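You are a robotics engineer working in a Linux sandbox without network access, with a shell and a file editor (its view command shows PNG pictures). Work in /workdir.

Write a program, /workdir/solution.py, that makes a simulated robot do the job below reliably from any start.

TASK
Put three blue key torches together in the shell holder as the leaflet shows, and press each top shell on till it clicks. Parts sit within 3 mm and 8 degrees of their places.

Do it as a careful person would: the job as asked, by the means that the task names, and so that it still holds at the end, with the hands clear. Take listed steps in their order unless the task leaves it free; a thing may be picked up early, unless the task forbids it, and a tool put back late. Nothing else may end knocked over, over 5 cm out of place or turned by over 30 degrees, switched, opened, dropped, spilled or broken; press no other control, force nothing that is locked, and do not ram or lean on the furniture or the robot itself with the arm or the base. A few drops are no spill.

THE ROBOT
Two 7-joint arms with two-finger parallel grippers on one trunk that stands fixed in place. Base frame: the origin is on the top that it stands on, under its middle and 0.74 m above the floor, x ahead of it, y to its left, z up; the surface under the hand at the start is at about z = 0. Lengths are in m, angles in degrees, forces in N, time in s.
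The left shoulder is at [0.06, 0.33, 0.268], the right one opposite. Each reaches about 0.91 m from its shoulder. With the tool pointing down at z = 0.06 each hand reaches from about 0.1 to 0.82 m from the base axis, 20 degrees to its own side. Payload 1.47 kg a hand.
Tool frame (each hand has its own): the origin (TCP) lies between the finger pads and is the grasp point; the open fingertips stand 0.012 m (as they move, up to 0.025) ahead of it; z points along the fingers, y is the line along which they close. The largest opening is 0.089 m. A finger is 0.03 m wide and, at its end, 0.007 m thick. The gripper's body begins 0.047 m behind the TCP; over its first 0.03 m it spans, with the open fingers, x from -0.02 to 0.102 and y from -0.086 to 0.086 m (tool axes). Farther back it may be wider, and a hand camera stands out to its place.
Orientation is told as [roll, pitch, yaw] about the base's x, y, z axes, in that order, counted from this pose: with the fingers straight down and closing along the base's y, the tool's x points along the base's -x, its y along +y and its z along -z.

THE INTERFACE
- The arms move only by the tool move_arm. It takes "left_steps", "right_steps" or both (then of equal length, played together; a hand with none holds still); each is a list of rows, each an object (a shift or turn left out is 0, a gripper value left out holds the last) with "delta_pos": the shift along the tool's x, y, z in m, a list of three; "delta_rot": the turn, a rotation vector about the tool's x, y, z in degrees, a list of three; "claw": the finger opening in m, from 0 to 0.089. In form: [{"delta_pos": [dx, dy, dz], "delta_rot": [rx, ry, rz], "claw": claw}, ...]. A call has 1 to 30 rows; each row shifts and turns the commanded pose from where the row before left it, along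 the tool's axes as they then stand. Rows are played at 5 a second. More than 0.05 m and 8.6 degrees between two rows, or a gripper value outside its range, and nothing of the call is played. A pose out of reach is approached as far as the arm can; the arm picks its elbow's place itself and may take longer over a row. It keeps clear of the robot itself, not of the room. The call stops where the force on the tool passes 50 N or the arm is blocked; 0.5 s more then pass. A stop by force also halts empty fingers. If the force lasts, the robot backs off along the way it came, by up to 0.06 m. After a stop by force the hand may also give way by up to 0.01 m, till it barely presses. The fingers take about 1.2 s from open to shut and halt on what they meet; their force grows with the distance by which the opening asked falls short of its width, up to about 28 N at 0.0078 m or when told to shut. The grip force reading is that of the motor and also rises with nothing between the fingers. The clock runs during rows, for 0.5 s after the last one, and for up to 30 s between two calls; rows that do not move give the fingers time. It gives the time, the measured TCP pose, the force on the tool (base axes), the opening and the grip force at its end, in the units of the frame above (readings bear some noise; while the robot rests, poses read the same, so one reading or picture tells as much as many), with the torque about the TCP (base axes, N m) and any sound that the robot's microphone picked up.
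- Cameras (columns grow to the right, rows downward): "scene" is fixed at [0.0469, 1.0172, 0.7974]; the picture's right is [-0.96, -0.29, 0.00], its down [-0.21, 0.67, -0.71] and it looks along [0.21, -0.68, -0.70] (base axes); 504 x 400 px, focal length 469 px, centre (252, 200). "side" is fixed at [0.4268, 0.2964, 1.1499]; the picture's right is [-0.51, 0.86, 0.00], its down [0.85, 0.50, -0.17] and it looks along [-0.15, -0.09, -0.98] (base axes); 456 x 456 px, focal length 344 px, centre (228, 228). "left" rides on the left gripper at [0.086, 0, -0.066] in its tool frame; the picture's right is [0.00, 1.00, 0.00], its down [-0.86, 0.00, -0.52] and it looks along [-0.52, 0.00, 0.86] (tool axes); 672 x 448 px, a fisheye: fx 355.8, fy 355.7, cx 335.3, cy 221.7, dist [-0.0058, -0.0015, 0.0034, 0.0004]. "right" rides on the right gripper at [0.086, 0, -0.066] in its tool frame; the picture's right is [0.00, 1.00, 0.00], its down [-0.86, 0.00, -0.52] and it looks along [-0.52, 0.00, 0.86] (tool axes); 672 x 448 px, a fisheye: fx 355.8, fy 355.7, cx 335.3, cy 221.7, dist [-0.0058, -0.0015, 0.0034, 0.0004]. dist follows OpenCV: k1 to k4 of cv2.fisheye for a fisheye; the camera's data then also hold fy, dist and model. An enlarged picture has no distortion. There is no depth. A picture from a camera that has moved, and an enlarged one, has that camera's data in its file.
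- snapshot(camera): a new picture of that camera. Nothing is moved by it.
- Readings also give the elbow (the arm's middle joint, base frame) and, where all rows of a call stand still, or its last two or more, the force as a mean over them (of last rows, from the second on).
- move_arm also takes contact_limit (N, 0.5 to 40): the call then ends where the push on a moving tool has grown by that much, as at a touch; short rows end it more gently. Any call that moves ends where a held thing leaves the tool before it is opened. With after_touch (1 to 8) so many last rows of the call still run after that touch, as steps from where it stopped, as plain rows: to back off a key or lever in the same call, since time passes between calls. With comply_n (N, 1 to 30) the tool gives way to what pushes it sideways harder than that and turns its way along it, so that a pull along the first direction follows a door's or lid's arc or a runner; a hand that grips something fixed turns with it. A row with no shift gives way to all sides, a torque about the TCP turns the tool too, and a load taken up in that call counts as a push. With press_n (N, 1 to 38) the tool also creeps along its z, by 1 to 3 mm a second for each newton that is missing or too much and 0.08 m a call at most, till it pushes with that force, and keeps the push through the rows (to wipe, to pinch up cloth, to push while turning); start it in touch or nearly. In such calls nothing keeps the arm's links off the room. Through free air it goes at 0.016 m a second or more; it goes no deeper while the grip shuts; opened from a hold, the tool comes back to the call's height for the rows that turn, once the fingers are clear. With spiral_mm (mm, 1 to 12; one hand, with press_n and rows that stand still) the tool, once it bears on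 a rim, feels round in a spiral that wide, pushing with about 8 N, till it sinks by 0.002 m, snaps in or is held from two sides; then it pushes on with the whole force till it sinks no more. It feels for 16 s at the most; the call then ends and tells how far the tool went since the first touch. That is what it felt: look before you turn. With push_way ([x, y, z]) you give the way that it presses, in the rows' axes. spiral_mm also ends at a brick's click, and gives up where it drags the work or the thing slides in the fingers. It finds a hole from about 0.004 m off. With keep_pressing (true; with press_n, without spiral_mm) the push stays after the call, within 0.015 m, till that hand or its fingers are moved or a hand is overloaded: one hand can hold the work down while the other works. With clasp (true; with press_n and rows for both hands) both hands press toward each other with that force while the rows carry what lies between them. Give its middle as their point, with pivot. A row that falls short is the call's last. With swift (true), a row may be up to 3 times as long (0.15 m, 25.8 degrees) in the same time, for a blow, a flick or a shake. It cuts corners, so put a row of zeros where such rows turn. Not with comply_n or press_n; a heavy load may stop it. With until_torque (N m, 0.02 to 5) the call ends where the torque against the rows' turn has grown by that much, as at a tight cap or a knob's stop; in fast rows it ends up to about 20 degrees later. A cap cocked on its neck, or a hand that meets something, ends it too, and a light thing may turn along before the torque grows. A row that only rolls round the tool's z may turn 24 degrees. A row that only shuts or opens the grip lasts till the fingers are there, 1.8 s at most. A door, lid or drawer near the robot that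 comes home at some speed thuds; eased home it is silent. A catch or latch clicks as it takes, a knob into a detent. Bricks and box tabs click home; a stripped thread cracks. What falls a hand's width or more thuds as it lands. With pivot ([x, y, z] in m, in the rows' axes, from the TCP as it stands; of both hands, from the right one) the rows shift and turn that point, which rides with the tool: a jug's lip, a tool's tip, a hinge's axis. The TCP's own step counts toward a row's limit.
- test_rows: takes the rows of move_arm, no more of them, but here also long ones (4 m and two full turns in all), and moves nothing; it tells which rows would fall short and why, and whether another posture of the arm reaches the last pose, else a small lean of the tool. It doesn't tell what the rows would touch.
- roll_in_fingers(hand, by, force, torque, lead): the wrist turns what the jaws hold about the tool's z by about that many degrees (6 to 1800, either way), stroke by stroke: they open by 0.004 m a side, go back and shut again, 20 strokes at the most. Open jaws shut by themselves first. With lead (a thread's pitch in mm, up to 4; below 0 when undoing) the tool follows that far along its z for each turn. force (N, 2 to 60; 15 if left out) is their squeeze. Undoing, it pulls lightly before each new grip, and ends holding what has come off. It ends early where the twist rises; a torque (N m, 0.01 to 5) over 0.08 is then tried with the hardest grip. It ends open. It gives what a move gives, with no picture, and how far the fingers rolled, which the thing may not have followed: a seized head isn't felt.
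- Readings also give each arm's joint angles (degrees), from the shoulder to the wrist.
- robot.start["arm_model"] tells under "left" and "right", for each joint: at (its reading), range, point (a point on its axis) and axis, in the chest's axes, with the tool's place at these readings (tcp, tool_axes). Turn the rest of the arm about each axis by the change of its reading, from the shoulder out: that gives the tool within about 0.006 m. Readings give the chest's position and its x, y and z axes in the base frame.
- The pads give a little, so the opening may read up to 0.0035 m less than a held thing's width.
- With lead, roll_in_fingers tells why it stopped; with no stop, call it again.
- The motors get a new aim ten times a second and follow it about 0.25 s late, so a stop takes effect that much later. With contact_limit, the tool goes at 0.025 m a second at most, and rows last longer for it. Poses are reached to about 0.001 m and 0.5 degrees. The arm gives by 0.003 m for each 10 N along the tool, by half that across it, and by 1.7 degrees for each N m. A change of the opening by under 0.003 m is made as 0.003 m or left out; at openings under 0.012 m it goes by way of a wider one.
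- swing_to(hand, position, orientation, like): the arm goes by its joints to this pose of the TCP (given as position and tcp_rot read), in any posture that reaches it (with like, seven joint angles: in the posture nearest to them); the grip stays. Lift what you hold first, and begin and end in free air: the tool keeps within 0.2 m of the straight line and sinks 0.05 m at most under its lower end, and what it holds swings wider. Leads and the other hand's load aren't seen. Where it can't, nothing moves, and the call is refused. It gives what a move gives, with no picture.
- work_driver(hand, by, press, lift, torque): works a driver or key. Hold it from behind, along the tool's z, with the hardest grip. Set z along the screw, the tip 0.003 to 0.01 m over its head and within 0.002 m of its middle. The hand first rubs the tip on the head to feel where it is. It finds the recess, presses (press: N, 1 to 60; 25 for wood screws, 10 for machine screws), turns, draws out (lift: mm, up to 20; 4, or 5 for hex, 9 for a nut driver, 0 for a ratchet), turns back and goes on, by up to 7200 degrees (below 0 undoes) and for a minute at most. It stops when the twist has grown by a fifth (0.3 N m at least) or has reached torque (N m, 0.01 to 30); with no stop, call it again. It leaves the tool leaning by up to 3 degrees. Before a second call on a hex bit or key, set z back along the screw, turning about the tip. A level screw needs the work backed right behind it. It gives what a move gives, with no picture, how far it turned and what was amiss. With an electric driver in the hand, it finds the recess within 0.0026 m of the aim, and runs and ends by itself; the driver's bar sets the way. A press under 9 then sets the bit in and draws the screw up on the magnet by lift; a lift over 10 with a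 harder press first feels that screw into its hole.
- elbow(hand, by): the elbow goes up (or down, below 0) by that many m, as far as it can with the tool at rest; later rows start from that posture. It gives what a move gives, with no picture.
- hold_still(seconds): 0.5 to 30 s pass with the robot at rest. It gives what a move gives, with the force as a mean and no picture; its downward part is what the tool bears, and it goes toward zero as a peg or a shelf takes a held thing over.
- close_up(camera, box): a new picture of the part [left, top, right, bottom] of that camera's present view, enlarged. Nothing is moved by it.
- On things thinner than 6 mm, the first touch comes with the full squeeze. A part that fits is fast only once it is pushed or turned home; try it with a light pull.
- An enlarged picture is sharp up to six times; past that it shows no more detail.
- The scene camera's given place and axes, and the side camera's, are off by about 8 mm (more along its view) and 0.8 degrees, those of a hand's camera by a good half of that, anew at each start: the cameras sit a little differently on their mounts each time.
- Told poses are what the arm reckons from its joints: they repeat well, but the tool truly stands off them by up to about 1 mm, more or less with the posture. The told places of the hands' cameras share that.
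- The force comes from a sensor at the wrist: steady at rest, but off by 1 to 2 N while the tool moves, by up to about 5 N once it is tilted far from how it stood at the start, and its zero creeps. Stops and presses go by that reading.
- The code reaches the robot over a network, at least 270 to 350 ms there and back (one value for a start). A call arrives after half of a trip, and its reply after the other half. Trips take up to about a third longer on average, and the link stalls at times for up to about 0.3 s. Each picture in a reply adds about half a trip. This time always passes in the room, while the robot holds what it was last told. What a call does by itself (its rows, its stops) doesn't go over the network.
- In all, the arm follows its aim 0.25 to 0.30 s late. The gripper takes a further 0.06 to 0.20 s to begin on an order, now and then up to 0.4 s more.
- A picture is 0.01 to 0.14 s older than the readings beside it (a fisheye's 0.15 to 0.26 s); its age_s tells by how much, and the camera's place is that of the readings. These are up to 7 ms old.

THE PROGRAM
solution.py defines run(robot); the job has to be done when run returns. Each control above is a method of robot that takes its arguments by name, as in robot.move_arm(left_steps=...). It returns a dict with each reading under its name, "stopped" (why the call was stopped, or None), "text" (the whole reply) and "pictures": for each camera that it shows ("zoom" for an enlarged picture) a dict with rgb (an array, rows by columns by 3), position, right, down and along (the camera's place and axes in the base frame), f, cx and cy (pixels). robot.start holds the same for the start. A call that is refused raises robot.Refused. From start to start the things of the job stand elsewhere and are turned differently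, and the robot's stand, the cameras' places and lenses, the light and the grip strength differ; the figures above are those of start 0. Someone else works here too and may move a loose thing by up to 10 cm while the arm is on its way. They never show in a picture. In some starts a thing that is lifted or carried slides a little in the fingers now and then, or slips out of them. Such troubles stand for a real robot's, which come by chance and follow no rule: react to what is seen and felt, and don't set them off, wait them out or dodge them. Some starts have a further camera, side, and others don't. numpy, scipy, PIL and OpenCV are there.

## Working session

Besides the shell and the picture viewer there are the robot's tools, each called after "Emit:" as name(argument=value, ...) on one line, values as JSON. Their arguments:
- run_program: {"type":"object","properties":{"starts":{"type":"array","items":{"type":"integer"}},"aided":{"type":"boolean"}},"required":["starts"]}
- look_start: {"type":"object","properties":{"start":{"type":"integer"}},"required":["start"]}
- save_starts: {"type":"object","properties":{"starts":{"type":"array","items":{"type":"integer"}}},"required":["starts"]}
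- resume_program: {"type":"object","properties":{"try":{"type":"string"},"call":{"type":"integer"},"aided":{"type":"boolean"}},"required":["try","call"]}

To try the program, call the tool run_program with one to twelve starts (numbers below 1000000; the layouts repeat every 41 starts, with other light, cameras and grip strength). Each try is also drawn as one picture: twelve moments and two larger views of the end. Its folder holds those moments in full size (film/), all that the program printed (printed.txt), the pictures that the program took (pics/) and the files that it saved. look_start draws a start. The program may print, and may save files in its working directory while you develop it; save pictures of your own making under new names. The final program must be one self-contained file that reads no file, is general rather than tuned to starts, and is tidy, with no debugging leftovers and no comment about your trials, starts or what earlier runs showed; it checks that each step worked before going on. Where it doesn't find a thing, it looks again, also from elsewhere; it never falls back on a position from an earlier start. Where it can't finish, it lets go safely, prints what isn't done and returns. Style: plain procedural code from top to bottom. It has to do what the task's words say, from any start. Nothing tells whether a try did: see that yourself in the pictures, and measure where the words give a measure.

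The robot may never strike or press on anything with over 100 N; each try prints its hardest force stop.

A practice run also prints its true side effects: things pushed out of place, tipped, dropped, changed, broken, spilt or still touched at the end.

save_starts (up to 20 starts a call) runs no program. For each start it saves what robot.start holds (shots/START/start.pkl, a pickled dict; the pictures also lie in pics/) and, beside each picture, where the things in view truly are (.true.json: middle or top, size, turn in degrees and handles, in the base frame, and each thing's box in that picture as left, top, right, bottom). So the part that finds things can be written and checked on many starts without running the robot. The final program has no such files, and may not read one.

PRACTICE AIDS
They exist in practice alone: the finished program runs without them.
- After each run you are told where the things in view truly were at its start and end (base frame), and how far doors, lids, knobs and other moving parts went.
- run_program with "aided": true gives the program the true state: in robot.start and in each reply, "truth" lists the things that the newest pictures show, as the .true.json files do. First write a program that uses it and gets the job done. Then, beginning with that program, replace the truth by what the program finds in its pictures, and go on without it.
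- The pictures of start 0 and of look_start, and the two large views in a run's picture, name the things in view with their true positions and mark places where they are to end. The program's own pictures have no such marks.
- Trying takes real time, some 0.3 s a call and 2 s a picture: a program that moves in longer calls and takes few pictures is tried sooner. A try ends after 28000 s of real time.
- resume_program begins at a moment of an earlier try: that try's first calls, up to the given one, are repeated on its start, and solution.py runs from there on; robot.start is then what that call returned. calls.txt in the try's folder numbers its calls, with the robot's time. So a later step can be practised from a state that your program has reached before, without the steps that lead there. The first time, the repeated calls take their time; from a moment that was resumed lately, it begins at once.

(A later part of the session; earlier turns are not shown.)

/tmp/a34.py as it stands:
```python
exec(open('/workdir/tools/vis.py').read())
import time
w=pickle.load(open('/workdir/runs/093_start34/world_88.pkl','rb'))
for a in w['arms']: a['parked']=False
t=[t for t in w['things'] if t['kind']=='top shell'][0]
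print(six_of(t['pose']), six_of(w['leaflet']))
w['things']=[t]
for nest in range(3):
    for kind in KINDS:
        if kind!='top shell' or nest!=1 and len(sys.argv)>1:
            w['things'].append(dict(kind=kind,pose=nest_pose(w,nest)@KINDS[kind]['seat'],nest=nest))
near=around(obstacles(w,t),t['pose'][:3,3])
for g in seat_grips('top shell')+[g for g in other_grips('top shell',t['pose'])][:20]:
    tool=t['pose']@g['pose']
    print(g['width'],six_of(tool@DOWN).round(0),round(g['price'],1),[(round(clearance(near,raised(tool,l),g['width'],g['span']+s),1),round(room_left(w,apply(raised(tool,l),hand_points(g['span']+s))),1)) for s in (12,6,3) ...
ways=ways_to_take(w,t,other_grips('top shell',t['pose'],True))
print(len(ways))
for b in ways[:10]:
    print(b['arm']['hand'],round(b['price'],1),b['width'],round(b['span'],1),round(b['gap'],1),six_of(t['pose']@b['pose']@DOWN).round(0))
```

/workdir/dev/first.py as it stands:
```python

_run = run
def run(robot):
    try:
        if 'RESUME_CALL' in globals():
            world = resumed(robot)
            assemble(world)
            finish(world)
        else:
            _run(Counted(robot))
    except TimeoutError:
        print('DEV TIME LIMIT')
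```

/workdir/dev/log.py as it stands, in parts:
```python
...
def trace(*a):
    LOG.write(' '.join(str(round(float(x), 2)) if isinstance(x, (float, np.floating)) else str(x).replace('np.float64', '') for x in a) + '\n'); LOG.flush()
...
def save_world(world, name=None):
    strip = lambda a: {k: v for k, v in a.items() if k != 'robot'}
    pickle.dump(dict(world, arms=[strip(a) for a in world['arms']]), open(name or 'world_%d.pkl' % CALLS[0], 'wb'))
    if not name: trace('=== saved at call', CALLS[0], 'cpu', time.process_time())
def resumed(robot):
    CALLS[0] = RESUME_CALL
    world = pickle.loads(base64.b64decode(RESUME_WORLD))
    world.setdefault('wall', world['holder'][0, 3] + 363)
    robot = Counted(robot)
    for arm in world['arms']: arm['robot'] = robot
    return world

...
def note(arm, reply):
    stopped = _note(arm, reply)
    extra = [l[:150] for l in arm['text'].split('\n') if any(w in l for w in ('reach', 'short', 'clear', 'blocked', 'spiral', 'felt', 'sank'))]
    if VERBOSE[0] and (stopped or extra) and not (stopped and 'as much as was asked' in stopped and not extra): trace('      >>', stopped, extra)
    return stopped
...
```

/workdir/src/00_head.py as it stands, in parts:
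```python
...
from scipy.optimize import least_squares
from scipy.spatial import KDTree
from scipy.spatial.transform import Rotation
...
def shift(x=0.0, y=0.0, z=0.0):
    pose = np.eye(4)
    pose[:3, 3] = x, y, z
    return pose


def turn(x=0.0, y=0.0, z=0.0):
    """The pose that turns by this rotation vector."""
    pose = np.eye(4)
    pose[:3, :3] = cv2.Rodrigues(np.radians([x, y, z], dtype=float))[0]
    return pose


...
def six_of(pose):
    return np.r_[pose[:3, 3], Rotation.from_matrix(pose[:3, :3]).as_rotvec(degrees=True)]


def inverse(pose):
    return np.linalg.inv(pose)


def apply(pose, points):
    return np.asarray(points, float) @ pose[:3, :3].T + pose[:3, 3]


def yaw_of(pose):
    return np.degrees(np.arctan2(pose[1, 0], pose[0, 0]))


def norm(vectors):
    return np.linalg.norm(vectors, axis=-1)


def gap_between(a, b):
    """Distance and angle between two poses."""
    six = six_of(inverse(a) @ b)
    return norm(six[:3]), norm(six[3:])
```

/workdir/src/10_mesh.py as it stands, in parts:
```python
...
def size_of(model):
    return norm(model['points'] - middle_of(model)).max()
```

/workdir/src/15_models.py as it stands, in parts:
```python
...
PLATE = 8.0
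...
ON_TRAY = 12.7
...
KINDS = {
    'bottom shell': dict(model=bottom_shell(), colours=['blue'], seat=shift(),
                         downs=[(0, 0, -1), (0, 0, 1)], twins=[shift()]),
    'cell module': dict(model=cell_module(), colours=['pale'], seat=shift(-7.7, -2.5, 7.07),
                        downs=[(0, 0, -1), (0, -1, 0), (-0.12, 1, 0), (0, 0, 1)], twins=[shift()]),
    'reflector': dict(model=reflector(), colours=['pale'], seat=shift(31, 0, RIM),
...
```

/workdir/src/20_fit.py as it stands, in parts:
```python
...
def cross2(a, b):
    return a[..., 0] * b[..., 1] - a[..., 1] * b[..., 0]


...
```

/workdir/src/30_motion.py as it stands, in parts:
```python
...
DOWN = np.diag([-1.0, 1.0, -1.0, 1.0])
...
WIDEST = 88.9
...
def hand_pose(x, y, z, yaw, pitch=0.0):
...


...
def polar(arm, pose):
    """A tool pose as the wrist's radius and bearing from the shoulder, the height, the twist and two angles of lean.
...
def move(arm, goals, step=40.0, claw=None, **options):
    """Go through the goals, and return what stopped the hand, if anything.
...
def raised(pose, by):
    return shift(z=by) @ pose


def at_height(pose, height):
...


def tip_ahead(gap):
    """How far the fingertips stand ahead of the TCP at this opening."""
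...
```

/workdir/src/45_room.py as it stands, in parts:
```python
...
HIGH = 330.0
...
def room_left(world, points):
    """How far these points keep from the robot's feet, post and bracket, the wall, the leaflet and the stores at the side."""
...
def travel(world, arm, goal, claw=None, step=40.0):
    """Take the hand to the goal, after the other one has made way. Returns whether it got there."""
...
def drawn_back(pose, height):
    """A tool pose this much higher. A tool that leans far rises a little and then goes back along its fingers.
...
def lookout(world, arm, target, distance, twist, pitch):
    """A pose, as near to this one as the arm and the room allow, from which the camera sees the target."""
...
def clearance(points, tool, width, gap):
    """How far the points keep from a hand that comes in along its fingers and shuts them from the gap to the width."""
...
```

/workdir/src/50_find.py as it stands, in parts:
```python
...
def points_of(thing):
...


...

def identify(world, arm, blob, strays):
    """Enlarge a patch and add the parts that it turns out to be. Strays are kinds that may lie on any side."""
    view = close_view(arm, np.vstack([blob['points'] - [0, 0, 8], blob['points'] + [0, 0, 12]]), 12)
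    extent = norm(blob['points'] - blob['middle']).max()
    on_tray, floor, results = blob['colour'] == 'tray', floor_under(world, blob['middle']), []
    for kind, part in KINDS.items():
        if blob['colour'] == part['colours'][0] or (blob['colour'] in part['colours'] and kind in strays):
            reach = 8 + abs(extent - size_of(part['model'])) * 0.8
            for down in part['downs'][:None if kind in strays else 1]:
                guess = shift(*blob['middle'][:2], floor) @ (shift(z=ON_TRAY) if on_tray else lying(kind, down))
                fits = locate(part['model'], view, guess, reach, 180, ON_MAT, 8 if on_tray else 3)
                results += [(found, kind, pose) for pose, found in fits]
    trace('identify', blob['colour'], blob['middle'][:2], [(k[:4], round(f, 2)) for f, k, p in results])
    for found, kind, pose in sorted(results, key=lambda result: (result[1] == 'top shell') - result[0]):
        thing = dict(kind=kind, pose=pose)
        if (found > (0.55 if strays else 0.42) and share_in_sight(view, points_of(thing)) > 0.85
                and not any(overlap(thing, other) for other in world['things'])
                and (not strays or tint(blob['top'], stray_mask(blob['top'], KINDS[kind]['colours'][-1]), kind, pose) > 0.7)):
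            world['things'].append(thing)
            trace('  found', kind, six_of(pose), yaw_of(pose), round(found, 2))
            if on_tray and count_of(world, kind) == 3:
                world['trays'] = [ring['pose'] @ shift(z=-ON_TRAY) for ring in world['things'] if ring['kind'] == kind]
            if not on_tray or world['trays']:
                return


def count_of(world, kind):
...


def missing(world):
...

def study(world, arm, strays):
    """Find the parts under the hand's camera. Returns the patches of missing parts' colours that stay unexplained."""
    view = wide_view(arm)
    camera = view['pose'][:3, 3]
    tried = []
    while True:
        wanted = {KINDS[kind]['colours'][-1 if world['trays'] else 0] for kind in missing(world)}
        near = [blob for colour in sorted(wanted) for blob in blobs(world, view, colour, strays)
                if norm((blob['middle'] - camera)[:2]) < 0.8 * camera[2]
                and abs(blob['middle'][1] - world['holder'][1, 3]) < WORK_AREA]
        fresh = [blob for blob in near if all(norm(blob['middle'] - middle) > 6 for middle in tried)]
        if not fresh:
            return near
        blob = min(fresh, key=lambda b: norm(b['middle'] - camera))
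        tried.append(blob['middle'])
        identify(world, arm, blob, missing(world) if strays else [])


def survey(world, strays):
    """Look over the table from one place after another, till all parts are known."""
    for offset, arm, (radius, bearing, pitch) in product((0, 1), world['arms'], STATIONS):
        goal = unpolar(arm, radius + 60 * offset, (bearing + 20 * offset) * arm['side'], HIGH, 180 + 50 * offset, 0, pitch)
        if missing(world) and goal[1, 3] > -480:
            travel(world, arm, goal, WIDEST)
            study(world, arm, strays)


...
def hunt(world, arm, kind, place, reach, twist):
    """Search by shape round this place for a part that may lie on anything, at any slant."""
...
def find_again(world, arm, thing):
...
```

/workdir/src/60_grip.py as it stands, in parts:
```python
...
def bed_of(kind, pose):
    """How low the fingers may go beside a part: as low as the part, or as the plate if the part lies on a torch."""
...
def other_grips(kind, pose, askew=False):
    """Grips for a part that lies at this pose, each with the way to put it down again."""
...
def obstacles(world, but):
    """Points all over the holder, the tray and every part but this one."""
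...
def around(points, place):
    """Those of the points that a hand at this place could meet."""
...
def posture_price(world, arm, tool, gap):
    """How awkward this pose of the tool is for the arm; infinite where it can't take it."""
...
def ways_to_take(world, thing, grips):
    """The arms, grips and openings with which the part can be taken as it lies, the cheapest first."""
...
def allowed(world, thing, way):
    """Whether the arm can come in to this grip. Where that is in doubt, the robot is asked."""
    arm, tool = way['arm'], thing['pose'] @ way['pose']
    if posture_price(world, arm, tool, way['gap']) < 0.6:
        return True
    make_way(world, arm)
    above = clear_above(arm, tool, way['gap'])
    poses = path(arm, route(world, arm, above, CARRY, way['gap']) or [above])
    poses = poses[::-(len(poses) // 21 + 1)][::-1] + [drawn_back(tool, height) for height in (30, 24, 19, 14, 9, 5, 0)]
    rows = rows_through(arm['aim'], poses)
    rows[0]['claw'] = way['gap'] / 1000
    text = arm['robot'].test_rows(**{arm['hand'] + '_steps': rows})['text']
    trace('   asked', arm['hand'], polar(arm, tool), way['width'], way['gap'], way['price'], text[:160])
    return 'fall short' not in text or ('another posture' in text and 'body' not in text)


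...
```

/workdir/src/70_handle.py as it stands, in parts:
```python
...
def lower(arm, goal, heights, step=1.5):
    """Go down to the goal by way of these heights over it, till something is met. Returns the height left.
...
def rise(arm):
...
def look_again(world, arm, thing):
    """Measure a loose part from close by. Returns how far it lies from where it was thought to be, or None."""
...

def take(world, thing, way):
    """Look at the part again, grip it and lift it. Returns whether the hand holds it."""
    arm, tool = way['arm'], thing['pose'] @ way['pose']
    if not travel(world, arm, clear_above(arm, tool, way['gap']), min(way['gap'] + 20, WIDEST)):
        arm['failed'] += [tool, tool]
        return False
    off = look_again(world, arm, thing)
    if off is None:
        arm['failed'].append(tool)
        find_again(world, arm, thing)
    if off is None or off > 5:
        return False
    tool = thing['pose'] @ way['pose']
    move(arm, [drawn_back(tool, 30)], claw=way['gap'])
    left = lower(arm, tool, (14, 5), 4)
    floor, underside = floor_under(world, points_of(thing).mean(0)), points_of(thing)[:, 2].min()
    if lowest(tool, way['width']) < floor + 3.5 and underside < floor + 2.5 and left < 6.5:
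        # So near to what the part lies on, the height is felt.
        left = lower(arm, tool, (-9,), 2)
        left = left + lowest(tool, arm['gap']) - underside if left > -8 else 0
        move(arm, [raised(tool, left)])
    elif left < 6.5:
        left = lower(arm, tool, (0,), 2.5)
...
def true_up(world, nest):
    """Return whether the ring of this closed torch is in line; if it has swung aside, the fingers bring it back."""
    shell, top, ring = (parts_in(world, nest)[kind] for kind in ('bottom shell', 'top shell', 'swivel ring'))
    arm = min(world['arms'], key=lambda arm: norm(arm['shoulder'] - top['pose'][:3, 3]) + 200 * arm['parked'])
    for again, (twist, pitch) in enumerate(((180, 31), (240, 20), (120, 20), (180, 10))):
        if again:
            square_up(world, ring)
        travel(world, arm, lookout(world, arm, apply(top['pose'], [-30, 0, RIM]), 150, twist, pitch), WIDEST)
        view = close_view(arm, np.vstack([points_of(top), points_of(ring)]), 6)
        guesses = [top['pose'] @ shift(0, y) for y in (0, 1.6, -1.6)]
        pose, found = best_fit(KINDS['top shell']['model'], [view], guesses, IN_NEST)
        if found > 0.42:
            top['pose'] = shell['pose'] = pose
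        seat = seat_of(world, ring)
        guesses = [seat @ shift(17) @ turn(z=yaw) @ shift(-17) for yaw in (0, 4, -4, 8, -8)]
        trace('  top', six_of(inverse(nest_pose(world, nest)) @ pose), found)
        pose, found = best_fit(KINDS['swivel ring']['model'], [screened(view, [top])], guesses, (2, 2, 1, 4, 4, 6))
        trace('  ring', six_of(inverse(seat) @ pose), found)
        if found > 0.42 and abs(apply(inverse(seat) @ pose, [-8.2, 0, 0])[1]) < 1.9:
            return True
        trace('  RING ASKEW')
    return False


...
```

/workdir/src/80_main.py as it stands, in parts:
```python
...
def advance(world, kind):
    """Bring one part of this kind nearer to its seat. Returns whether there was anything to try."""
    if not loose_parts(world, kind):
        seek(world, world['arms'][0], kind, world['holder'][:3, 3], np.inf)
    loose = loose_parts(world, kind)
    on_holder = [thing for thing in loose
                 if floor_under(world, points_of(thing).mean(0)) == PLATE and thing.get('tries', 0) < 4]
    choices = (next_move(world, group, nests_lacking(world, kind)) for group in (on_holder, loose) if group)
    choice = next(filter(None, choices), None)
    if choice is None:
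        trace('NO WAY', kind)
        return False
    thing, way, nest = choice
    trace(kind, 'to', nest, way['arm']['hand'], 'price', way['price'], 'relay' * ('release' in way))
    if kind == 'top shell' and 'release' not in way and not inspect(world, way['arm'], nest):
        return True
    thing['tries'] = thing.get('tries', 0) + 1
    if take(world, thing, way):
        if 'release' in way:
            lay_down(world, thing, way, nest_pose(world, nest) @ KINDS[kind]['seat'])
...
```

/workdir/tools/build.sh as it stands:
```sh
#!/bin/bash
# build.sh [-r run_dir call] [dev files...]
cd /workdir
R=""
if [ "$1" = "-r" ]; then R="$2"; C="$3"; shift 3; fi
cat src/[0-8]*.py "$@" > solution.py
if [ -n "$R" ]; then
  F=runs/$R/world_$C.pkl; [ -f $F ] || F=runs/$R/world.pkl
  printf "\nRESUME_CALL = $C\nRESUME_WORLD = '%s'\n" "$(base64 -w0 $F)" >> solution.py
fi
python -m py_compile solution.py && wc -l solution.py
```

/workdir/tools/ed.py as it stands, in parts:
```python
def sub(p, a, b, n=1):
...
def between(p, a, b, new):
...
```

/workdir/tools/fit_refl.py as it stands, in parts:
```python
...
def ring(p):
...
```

```bash
cd /workdir; cp -r src /tmp/src_v1; cat tools/ed.py; cat > /tmp/e.py <<'E'
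exec(open('/workdir/tools/ed.py').read())
sub('src/00_head.py','from scipy.spatial import KDTree','from scipy.spatial import ConvexHull, KDTree')
sub('src/50_find.py','''def identify(world, arm, blob, strays):''','''def trays_under(rings):
    """The tray's sections under these rings. They stand in a row, which tells their turn better than one ring does."""
    poses = [ring['pose'] for ring in rings]
    row = max(((a - b)[:3, 3] for a, b in product(poses, poses)), key=lambda step: cross2(poses[0][:3, 0], step))
    return [shift(*pose[:3, 3] - [0, 0, ON_TRAY]) @ turn(z=np.degrees(np.arctan2(-row[0], row[1]))) for pose in poses]


def identify(world, arm, blob, strays):''')
sub('src/50_find.py','''[ring['pose'] @ shift(z=-ON_TRAY) for ring in world['things'] if ring['kind'] == kind]''','''trays_under([ring for ring in world['things'] if ring['kind'] == kind])''')
sub('src/50_find.py','''    """Look over the table from one place after another, till all parts are known."""
''','''    """Look over the table from one place after another, till all parts are known.

    A patch that stays unexplained may be a part that leans on something; those seen most often are searched by shape.
    """
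    odd = []
''')
sub('src/50_find.py','''            study(world, arm, strays)


def slants''','''            odd += [dict(colour=blob['colour'], middle=blob['middle']) for blob in study(world, arm, strays)]
    for kind in missing(world):
        places = [blob['middle'] for blob in odd if blob['colour'] == KINDS[kind]['colours'][-1]]
        for _ in range(3):
            if places and count_of(world, kind) < 3:
                place = max(places, key=lambda middle: (norm(places - middle) < 15).sum())
                places = [middle for middle in places if norm(middle - place) > 15]
                hunt(world, nearest_arm(world, place), kind, place, 20, 180)


def nearest_arm(world, place):
    return min(world['arms'], key=lambda arm: norm(arm['shoulder'] - place) + 200 * arm['parked'])


def slants''')
sub('src/70_handle.py','''min(world['arms'], key=lambda arm: norm(arm['shoulder'] - top['pose'][:3, 3]) + 200 * arm['parked'])''','''nearest_arm(world, top['pose'][:3, 3])''')
open('src/60_grip.py','a').write('''

def depth_in(points, cloud):
    """How deep the points lie within the cloud's outline, as seen from above."""
    sides = ConvexHull(cloud[:, :2]).equations
    return -(points[:, :2] @ sides[:, :2].T + sides[:, 2]).max(1)


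def forks(kind, pose, heading):
    """Ways to set the fingers behind a part that is to be pushed this way: a little apart, or else shut and broadside."""
    cloud = apply(pose, KINDS[kind]['model']['cloud'])
    frame = shift(*cloud[:, :2].mean(0), bed_of(kind, pose)) @ turn(z=heading)
    x, y, z = apply(inverse(frame), cloud).T
    ways = []
    for yaw, height in product((0, 180, 90, 270), (2, PLATE + 1.5)):
        gap = 0 if yaw % 180 else max(np.ptp(y) - 26, 0)
        met = (z > height + 2) & (np.abs(y) > gap / 2 - 2) & (np.abs(y) < (17 if yaw % 180 else gap / 2 + 9))
        if met.any():
            tool = frame @ hand_pose(x[met].min() - 19.5, 0, height + tip_ahead(gap), yaw)
            ways.append(dict(pose=inverse(pose) @ tool, gap=gap, price=bool(yaw % 180) + height / 4))
    return ways


def ways_to_shove(world, thing):
    """The ways to push a part along the table to where it can be taken, the cheapest first."""
    kind, pose = thing['kind'], thing['pose']
    others = dict(world, things=[other for other in world['things'] if other is not thing])
    own, cloud, grips = points_of(thing), obstacles(world, thing), other_grips(kind, pose)[:16]
    standing = cloud[cloud[:, 2] > bed_of(kind, pose) + 2]
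    leeway, ways = np.maximum(depth_in(standing, own), 0) + 1, []
    for bearing in range(-180, 180, 15):
        # A long part keeps its course best when it is pushed along its length.
        awry = size_of(KINDS[kind]['model']) / 15 * abs(np.sin(np.radians(bearing)))
        course = turn(z=yaw_of(pose) + bearing)[:3, 0]
        starts = [dict(fork, arm=arm, price=fork['price'] + awry + posture_price(world, arm, pose @ fork['pose'], fork['gap']))
                  for fork in forks(kind, pose, yaw_of(pose) + bearing) for arm in world['arms']]
        for way in starts:
            way['tool'] = pose @ way['pose']
        for length in (20, 40, 70, 110, 160):
            moved = shift(*length * course) @ pose
            swept = np.vstack([own, own + length * course])
            if (depth_in(standing, swept) > leeway).any() or room_left(world, swept) < min(room_left(world, own) - 1, 8):
                break
            starts = [way for way in starts if way['price'] < np.inf and all(
                clearance(around(cloud, own[0]), shift(*along * course) @ way['tool'], way['gap'], way['gap']) > 1
                for along in range(0, length + 9, 10))]
            onward = ways_to_take(others, dict(thing, pose=moved), grips)[:1] if starts else []
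            ways += [dict(way, step=(length + 4) * course, price=way['price'] + length / 40 + after['price']
                          + posture_price(world, way['arm'], moved @ way['pose'], way['gap']))
                     for way in starts for after in onward]
    return sorted((way for way in ways if way['price'] < np.inf), key=lambda way: way['price'])
''')
E
python /tmp/e.py; cat >> /tmp/a34.py <<'E'
t0=time.time()
ways=ways_to_shove(w,t)
print(len(ways),time.time()-t0)
for b in ways[:16]:
    print(b['arm']['hand'],round(b['price'],1),round(b['gap'],1),six_of(t['pose']@b['pose']@DOWN).round(0),b['step'].round())
E
python /tmp/a34.py 1 2>&1 | tail -18
```

```text
def sub(p, a, b, n=1):
    p='/workdir/'+p; s=open(p).read(); assert a in s, (p, a); open(p,'w').write(s.replace(a,b) if n==0 else s.replace(a,b,n))
def between(p, a, b, new):
    p='/workdir/'+p; s=open(p).read(); i=s.index(a); j=s.index(b,i+1) if b else len(s); open(p,'w').write(s[:i]+new+s[j:])
44.4 [472. 240.  29. -26.  22.  98.] 1.8 [(np.float64(-3.1), np.float64(6.5)), (np.float64(-3.0), np.float64(7.5)), (np.float64(-3.1), np.float64(8.1)), (np.float64(-3.0), np.float64(9.1)), (np.float64(-3.1), np.float64(8.9)), (np.float64(-3.0), np.float64(9.9))] [np.float64(2.2), inf]
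44.4 [472. 240.  29. -21. -25. -78.] 1.8 [(np.float64(-3.1), np.float64(6.5)), (np.float64(-3.0), np.float64(7.5)), (np.float64(-3.1), np.float64(8.1)), (np.float64(-3.0), np.float64(9.1)), (np.float64(-3.1), np.float64(8.9)), (np.float64(-3.0), np.float64(9.9))] [np.float64(2.2), inf]
1
left 35.2 44.4 75.2 81.2 [481. 233.  29.  -1.   1. -30.]
13 2.0701065063476562
left 9.0 18.4 [460. 314.  36.   0.  -0. -80.] [  29. -161.    0.]
left 9.0 18.4 [460. 314.  36.  -0.  -0. 100.] [  29. -161.    0.]
left 17.4 18.4 [460. 314.  36.   0.  -0. -80.] [  20. -112.    0.]
left 17.4 18.4 [460. 314.  36.  -0.  -0. 100.] [  20. -112.    0.]
left 22.8 18.4 [460. 314.  36.   0.  -0. -80.] [  8. -43.   0.]
left 22.8 18.4 [460. 314.  36.  -0.  -0. 100.] [  8. -43.   0.]
right 27.0 0 [454. 197.  35.   0.  -0. -20.] [ 8. 23.  0.]
left 28.9 0 [443. 309.  35.  -0.  -0.  25.] [ 10. -22.   0.]
left 31.6 0 [ 443.  309.   35.    0.   -0. -155.] [ 10. -22.   0.]
left 34.3 26.8 [467. 195.  36.  -0.   0.  85.] [ 6. 74.  0.]
left 34.3 26.8 [467. 195.  36.  -0.  -0. -95.] [ 6. 74.  0.]
left 35.4 0 [454. 197.  35.  -0.   0. 160.] [ 8. 23.  0.]
right 35.4 0 [454. 197.  35.  -0.   0. 160.] [ 8. 23.  0.]
```

```bash
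cd /workdir; cat > /tmp/e.py <<'E'
exec(open('/workdir/tools/ed.py').read())
between('src/60_grip.py','def ways_to_shove(world, thing):',None,'''def ways_to_shove(world, thing):
    """The ways to push a part along the table to where it can be taken, the cheapest first."""
    kind, pose = thing['kind'], thing['pose']
    others = dict(world, things=[other for other in world['things'] if other is not thing])
    own, cloud, grips = points_of(thing), obstacles(world, thing), other_grips(kind, pose)[:16]
    standing = cloud[cloud[:, 2] > bed_of(kind, pose) + 2]
    deepest, ways = np.maximum(depth_in(standing, own), 0) + 1, []
    for bearing in range(0, 360, 10):
        # A long part keeps its course best when it is pushed along its length.
        awry = size_of(KINDS[kind]['model']) / 15 * abs(np.sin(np.radians(bearing)))
        course = turn(z=yaw_of(pose) + bearing)[:3, 0]
        going = [dict(fork, arm=arm, awkward=0) for fork in forks(kind, pose, yaw_of(pose) + bearing) for arm in world['arms']]
        for length in range(0, 181, 10):
            pushed, swept = shift(*length * course) @ pose, np.vstack([own, own + length * course])
            if (depth_in(standing, swept) > deepest).any() or room_left(world, swept) < min(room_left(world, own) - 1, 8):
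                break
            for way in going:
                tool = pushed @ way['pose']
                blocked = clearance(around(cloud, tool[:3, 3]), tool, way['gap'], way['gap']) < 1
                way['awkward'] = np.inf if blocked else max(way['awkward'], posture_price(world, way['arm'], tool, way['gap']))
            going = [way for way in going if way['awkward'] < np.inf]
            for onward in ways_to_take(others, dict(thing, pose=pushed), grips)[:1] if going and length % 20 else []:
                ways += [dict(way, step=length * course,
                              price=way['price'] + way['awkward'] + awry + length / 40 + onward['price']) for way in going]
    return sorted(ways, key=lambda way: way['price'])
''')
sub('src/70_handle.py','''def take(world, thing, way):
    """Look at the part again, grip it and lift it. Returns whether the hand holds it."""
    arm, tool''','''def approach(world, thing, way):
    """Bring the hand over the part and look at it again. Returns whether it still lies as it was thought to."""
    arm, tool''')
sub('src/70_handle.py','''    if off is None or off > 5:
        return False
    tool = thing['pose'] @ way['pose']
    move(arm, [drawn_back(tool, 30)], claw=way['gap'])
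''','''    return off is not None and off <= 5


def shove(world, thing, way):
    """Push the part along the table, and see where it has got to."""
    if not approach(world, thing, way):
        return
    arm, tool = way['arm'], thing['pose'] @ way['pose']
    goal = shift(*way['step'] * (1 + 4 / norm(way['step']))) @ tool
    move(arm, [raised(tool, 30)], claw=way['gap'])
    stuck = lower(arm, tool, (14, 5, 0), 3) > 2
    stuck = stuck or all(move(arm, [goal], 5, contact_limit=6) for _ in range(2))
    arm['failed'] += [tool] * stuck
    step = (arm['pose'] - tool)[:3, 3] * [1, 1, 0]
    back = -4 * step / max(norm(step), 4)
    trace('  shoved', way['step'], step, stuck, arm['force'])
    move(arm, [shift(*back) @ arm['pose']])
    rise(arm)
    thing['pose'] = shift(*step + back) @ thing['pose']
    travel(world, arm, lookout(world, arm, points_of(thing).mean(0), 200, polar(arm, arm['pose'])[3], 20), WIDEST)
    if look_again(world, arm, thing) is None:
        find_again(world, arm, thing)


def take(world, thing, way):
    """Look at the part again, grip it and lift it. Returns whether the hand holds it."""
    if not approach(world, thing, way):
        return False
    arm, tool = way['arm'], thing['pose'] @ way['pose']
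    move(arm, [drawn_back(tool, 30)], claw=way['gap'])
''')
sub('src/80_main.py','''    if choice is None:
        trace('NO WAY', kind)
''','''    if choice is None or choice[1]['price'] > 18:
        # A part that is hemmed in is first pushed into the open.
        shoves = sorted(((thing, way) for thing in loose for way in ways_to_shove(world, thing)[:12]),
                        key=lambda pair: pair[1]['price'])
        for thing, way in shoves:
            if (choice is None or way['price'] + 6 < choice[1]['price']) and allowed(world, thing, way):
                trace('SHOVE', kind, way['arm']['hand'], way['price'], way['gap'], choice and choice[1]['price'])
                shove(world, thing, way)
                save_world(world)
                return True
    if choice is None:
        trace('NO WAY', kind)
''')
sub('src/60_grip.py',"polar(arm, tool), way['width'], way['gap'], way['price'], text[:160])","polar(arm, tool), way.get('width'), way['gap'], way['price'], text[:160])")
E
python /tmp/e.py; python /tmp/a34.py 1 2>&1 | tail -17
```

```text
46 5.0381903648376465
left 5.6 21.3 [471. 314.  28.   0.  -0. -90.] [   1. -130.    0.]
left 5.6 21.3 [471. 314.  28.  -0.   0.  90.] [   1. -130.    0.]
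left 6.0 21.3 [471. 314.  28.   0.  -0. -90.] [   1. -150.    0.]
left 6.0 21.3 [471. 314.  28.  -0.   0.  90.] [   1. -150.    0.]
left 6.5 21.3 [471. 314.  28.   0.  -0. -90.] [   1. -170.    0.]
left 6.5 21.3 [471. 314.  28.  -0.   0.  90.] [   1. -170.    0.]
left 6.7 21.3 [471. 314.  36.   0.  -0. -90.] [   1. -130.    0.]
left 6.7 21.3 [471. 314.  36.  -0.   0.  90.] [   1. -130.    0.]
left 7.1 21.3 [471. 314.  36.   0.  -0. -90.] [   1. -150.    0.]
left 7.1 21.3 [471. 314.  36.  -0.   0.  90.] [   1. -150.    0.]
left 7.6 21.3 [471. 314.  36.   0.  -0. -90.] [   1. -170.    0.]
left 7.6 21.3 [471. 314.  36.  -0.   0.  90.] [   1. -170.    0.]
left 8.0 18.4 [460. 314.  36.   0.   0. -80.] [  23. -128.    0.]
left 8.0 18.4 [460. 314.  36.   0.  -0. 100.] [  23. -128.    0.]
left 8.6 18.4 [460. 314.  36.   0.   0. -80.] [  27. -148.    0.]
left 8.6 18.4 [460. 314.  36.   0.  -0. 100.] [  27. -148.    0.]
```

```bash
cd /workdir; cat > /tmp/e.py <<'E'
exec(open('/workdir/tools/ed.py').read())
between('src/60_grip.py','def forks(kind, pose, heading):','def ways_to_shove','''def forks(kind, pose, heading):
    """Ways to set the fingers behind a part that is to be pushed this way: a little apart, or else shut and broadside.

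    The part keeps its course best where the push goes through its middle.
    """
    cloud = apply(pose, KINDS[kind]['model']['cloud'])
    frame = shift(*cloud[:, :2].mean(0), bed_of(kind, pose)) @ turn(z=heading)
    x, y, z = apply(inverse(frame), cloud).T
    rear = y[x < x.min() + 8]
    middle, ways = (rear.min() + rear.max()) / 2, []
    for (yaw, price), height in product(((180, 0), (0, 0.5), (90, 1), (270, 1)), (2, PLATE + 1.5)):
        gap = 0 if yaw % 180 else max(np.ptp(rear) - 16, 0)
        aside = np.abs(y - middle)
        met = (z > height + 2) & (aside > gap / 2 - 2) & (aside < (17 if yaw % 180 else gap / 2 + 9))
        if met.any():
            tool = frame @ hand_pose(x[met].min() - 19.5, middle, height + tip_ahead(gap), yaw)
            ways.append(dict(pose=inverse(pose) @ tool, gap=gap, price=price + height / 4 + abs(middle) / 3))
    return ways


''')
sub('src/60_grip.py','''        # A long part keeps its course best when it is pushed along its length.
        awry = size_of(KINDS[kind]['model']) / 15 * abs(np.sin(np.radians(bearing)))
''','')
sub('src/60_grip.py','''                ways += [dict(way, step=length * course,
                              price=way['price'] + way['awkward'] + awry + length / 40 + onward['price']) for way in going]''','''                ways += [dict(way, step=length * course, price=way['price'] + way['awkward'] + length / 40 + onward['price'])
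                         for way in going]''')
E
python /tmp/e.py; python /tmp/a34.py 1 2>&1 | tail -17
cat > dev/shove.py <<'E'

def run(robot):
    world = resumed(robot)
    for arm in world['arms']:
        note(arm, robot.start); arm['aim'] = arm['pose']; arm['parked'] = False
        move(arm, [at_height(arm['pose'], HIGH + 10)], claw=WIDEST)
    for kind, place in (('top shell', (472, 250)), ('reflector', (474, 162)), ('button', (460, 438)), ('cell module', (247, 421)), ('bottom shell', (345, 463))):
        thing = min((t for t in world['things'] if t['kind'] == kind), key=lambda t: norm(t['pose'][:2, 3] - place))
        for _ in range(2):
            ways = [w for w in ways_to_shove(world, thing) if norm(w['step']) > 45]
            way = next((w for w in ways[:12] if allowed(world, thing, w)), None)
            trace('SHOVE', kind, six_of(thing['pose']), way and (way['price'], way['gap'], way['step']))
            if way:
                before = thing['pose']
                shove(world, thing, way)
                trace('  now', six_of(thing['pose']), any(t is thing for t in world['things']))
                if gap_between(before, thing['pose'])[0] > 15: break
E
tools/build.sh -r 093_start34 88 dev/log.py dev/shove.py
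```

```text
79 5.189476728439331
left 6.2 17.2 [465. 317.  28.  -0.   0.  90.] [   1. -130.    0.]
left 6.6 17.2 [465. 317.  28.  -0.   0.  90.] [   1. -150.    0.]
left 6.7 17.2 [465. 317.  28.   0.  -0. -90.] [   1. -130.    0.]
left 7.1 17.2 [465. 317.  28.   0.  -0. -90.] [   1. -150.    0.]
left 7.1 17.2 [465. 317.  28.  -0.   0.  90.] [   1. -170.    0.]
left 7.6 17.2 [465. 317.  28.   0.  -0. -90.] [   1. -170.    0.]
left 8.1 17.2 [465. 316.  36.  -0.   0.  90.] [   1. -130.    0.]
left 8.5 17.2 [465. 316.  36.  -0.   0.  90.] [   1. -150.    0.]
left 8.6 17.2 [465. 316.  36.   0.  -0. -90.] [   1. -130.    0.]
left 8.7 16.7 [461. 314.  36.   0.  -0. 100.] [  23. -128.    0.]
left 9.0 17.2 [465. 316.  36.   0.  -0. -90.] [   1. -150.    0.]
left 9.0 17.2 [465. 316.  36.  -0.   0.  90.] [   1. -170.    0.]
left 9.2 16.7 [461. 314.  36.   0.   0. -80.] [  23. -128.    0.]
left 9.3 16.7 [461. 314.  36.   0.  -0. 100.] [  27. -148.    0.]
left 9.5 17.2 [465. 316.  36.   0.  -0. -90.] [   1. -170.    0.]
left 9.8 16.7 [461. 314.  36.   0.   0. -80.] [  27. -148.    0.]
2150 solution.py
```

Emit:
run_program(starts=[34])

```text
start 34: the program ran to its end; ended at 205 s after 83 calls; force stops 0; side effects: none; picture: runs/094_start34/film.png
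truly, at the start (base frame, m): bottom shell middle [0.365, 0.649, 0.01], turned -10.0 degrees; cell module middle [0.146, 0.27, 0.009], turned 176.0 degrees; lamp reflector middle [0.216, 0.165, 0.012], turned 74.0 degrees; large button middle [0.456, 0.485, 0.004], turned 54.0 degrees; swivel ring middle [0.198, 0.087, 0.013], turned -21.0 degrees; bottom shell middle [0.347, 0.468, 0.01], turned -16.0 degrees; cell module middle [0.218, 0.366, 0.009], turned -174.0 degrees; lamp reflector middle [0.473, 0.162, 0.012], turned -31.0 degrees; large button middle [0.461, 0.439, 0.004], turned -166.0 degrees; swivel ring middle [0.178, 0.034, 0.013], turned -21.0 degrees; bottom shell middle [0.108, 0.581, 0.01], turned 149.0 degrees; cell module middle [0.248, 0.422, 0.009], turned 64.0 degrees; lamp reflector middle [0.217, -0.114, 0.011], turned -118.0 degrees; large button middle [0.427, 0.716, 0.004], turned 114.0 degrees; swivel ring middle [0.159, -0.018, 0.013], turned -21.0 degrees; top shell middle [0.469, 0.251, 0.008], turned 100.0 degrees
truly, at the end (base frame, m): bottom shell middle [0.365, 0.649, 0.01], turned -10.0 degrees; cell module middle [0.146, 0.27, 0.009], turned 176.0 degrees; lamp reflector middle [0.216, 0.165, 0.012], turned 74.0 degrees; large button middle [0.456, 0.485, 0.004], turned 54.0 degrees; swivel ring middle [0.198, 0.087, 0.013], turned -21.0 degrees; bottom shell middle [0.298, 0.482, 0.01], turned -16.0 degrees; cell module middle [0.218, 0.366, 0.009], turned -174.0 degrees; lamp reflector middle [0.436, 0.109, 0.012], turned -79.0 degrees; large button middle [0.42, 0.469, 0.004], turned -164.0 degrees; swivel ring middle [0.178, 0.034, 0.013], turned -21.0 degrees; bottom shell middle [0.108, 0.581, 0.01], turned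 149.0 degrees; cell module middle [0.259, 0.388, 0.009], turned 2.0 degrees; lamp reflector middle [0.217, -0.114, 0.011], turned -118.0 degrees; large button middle [0.427, 0.716, 0.004], turned 114.0 degrees; swivel ring middle [0.159, -0.018, 0.013], turned -21.0 degrees; top shell middle [0.473, 0.299, 0.008], turned 108.0 degrees
```

```bash
cd /workdir; cut -c1-260 runs/094_start34/log.txt
```

```text
SHOVE top shell [472.91 250.71 -14.22  -0.84   0.78 100.32] ((31.479636717442887), (16.238080778252254), array([ 8.4 , 49.29,  0.  ]))
[0]   look top shell left [472.12 251.5  -15.15   0.46   0.75 100.3 ] moved [ 0.93  0.63 -0.91  0.72 -0.89 -0.02] [0.93, 0.93, 0.93, 0.16]
    lower 0 [ 0.38  0.25 -0.32] [-0.08  0.2  -0.11] [-0.4  0.   0.4] 15.6
  shoved [ 8.4  49.29  0.  ] [ 8.98 53.75  0.  ] False [-0.2 -0.1  0.1]
[1]   look top shell left [476.52 300.12 -15.07  -0.06   0.69 108.56] moved [-0.46  4.06  0.02 -0.35  0.36  8.26] [0.35, 0.9, 0.9, 0.16]
  now [476.52 300.12 -15.07  -0.06   0.69 108.56] True
   asked left [438.26 -17.99  27.05 107.66  -0.     0.  ] None 11.22 3.27 every row is in reach
SHOVE reflector [474.06 161.91  11.77  -3.48 -13.11 -30.18] ((3.27329032822326), (11.218764039486416), array([ -0.29, -50.  ,   0.  ]))
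  unwind left None [-38.0, 15.7, 55.8, 134.1, -20.7, 38.9, -57.3] [438.26 -17.99  74.1  107.66  -0.     0.  ]
[2]   look reflector left [473.51 162.16  11.9   -3.56 -13.57 -30.22] moved [-0.55 -0.07  0.27  0.03 -0.46 -0.05] [0.84, 0.84, 0.84, 0.29]
    lower 0 [ 0.41 -0.03  0.41] [-0.02 -0.09  0.02] [-0.2  0.3  0.3] 10.9
  shoved [ -0.29 -50.     0.  ] [  0.21 -54.03   0.  ] False [0.  0.3 0. ]
[3]   look reflector left [464.72 100.11  11.62  16.62  -5.18 144.13] moved [ -1.69 -14.91   0.15  40.93   0.3  170.46] [0.03, 0.04, 0.09, 0.09]
[4] [5] identify pale [435.99 107.67] [('cell', (0.18)), ('cell', (0.16)), ('cell', (0.16)), ('refl', (0.84)), ('refl', (0.22)), ('refl', (0.18)), ('refl', (0.19)), ('refl', (0.19)), ('refl', (0.18)), ('refl', (0.17)), ('refl', (0.17)), ('refl', (0.15))]
  found reflector [436.67 108.05  11.28  -9.57 -11.76 -77.94] -78.36 0.84
  now [473.7  112.13  11.9   -3.56 -13.57 -30.22] False
   asked left [431.94  12.38  26.47 310.93   0.     0.  ] None 0 2.71 every row is in reach
SHOVE button [ 460.94  438.24    0.18    0.59   -2.31 -166.67] ((2.710558635830143), 0, array([-40.1 ,  29.87,   0.  ]))
  unwind left None [-123.8, -22.4, 111.5, 134.4, 32.1, 41.9, 107.5] [431.94  12.38  73.46 310.93   0.     0.  ]
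[6]   look button left [ 461.23  438.2     0.26    0.12   -0.31 -166.4 ] moved [-0.27  0.1   0.07 -1.39 -0.16  0.29] [0.75, 0.75, 0.75, 0.35]
    lower 0 [ 0.42 -0.21  0.5 ] [-0.02  0.04 -0.29] [0.3 0.  0.2] 0.0
  shoved [-40.1   29.87   0.  ] [-42.88  32.79   0.  ] False [ 0.5 -0.2  0.1]
[7]   look button left [ 420.55  468.31   -0.1     0.31    0.09 -163.42] moved [ 1.01  0.02 -0.35 -0.26  0.17  2.98] [0.76, 0.76, 0.76, 0.28]
  now [ 420.55  468.31   -0.1     0.31    0.09 -163.42] True
   asked left [221.01  35.52  25.46  78.87  -0.     0.  ] None 0 10.14 every row is in reach
SHOVE cell module [247.8  421.32  -0.95   0.12   0.18  64.39] ((10.141231713333397), 0, array([ 20.64, -45.54,   0.  ]))
  unwind left None [-13.0, -40.4, -31.3, 175.9, -29.5, 43.9, -81.2] [221.01  35.52  73.46  78.87  -0.     0.  ]
[8]   look cell module left [248.8  422.51  -0.58   0.29   0.15  64.3 ] moved [ 1.51 -0.39  0.38  0.12 -0.11 -0.08] [0.89, 0.89, 0.89, 0.41]
    lower 0 [ 0.43 -0.23  0.55] [-0.31 -0.03 -0.2 ] [ 0.1 -0.4  0.2] 0.0
  shoved [ 20.64 -45.54   0.  ] [ 21.93 -49.13   0.  ] False [ 0.  -0.3  0. ]
[9]   look cell module left [259.21 388.24  -0.34   0.15  -0.23   2.05] moved [  5.81  13.77   0.16  -0.29  -0.43 -62.25] [0.09, 0.1, 0.9, 0.38]
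  now [259.21 388.24  -0.34   0.15  -0.23   2.05] True
SHOVE bottom shell [345.63 463.77   0.94  -0.07   0.1  -15.43] ((2.253628690594408), (16.694662023491333), array([-48.2,  13.3,   0. ]))
  unwind left None [-83.2, -7.0, 65.7, 149.3, 11.2, 34.3, 137.6] [366.21  18.61  74.2  325.97  -0.    -0.  ]
[10]   look bottom shell left [345.83 464.91   0.46  -0.28  -0.41 -15.66] moved [-0.11  1.15 -0.48 -0.14 -0.53 -0.23] [0.68, 0.68, 0.68, 0.12]
    lower 0 [ 0.23 -0.27 -0.27] [ 0.16 -0.07 -0.16] [ 0.5 -0.1  0. ] 17.2
  shoved [-48.2  13.3   0. ] [-52.37  14.63   0.  ] False [ 0.5 -0.4  0.3]
[11]   look bottom shell left [297.03 478.48   0.78  -0.19  -0.45 -15.34] moved [-0.28 -0.07  0.32  0.09 -0.03  0.32] [0.71, 0.71, 0.71, 0.12]
  now [297.03 478.48   0.78  -0.19  -0.45 -15.34] True
```

```bash
cd /workdir; tools/build.sh dev/log.py dev/first.py
```

```text
2142 solution.py
```

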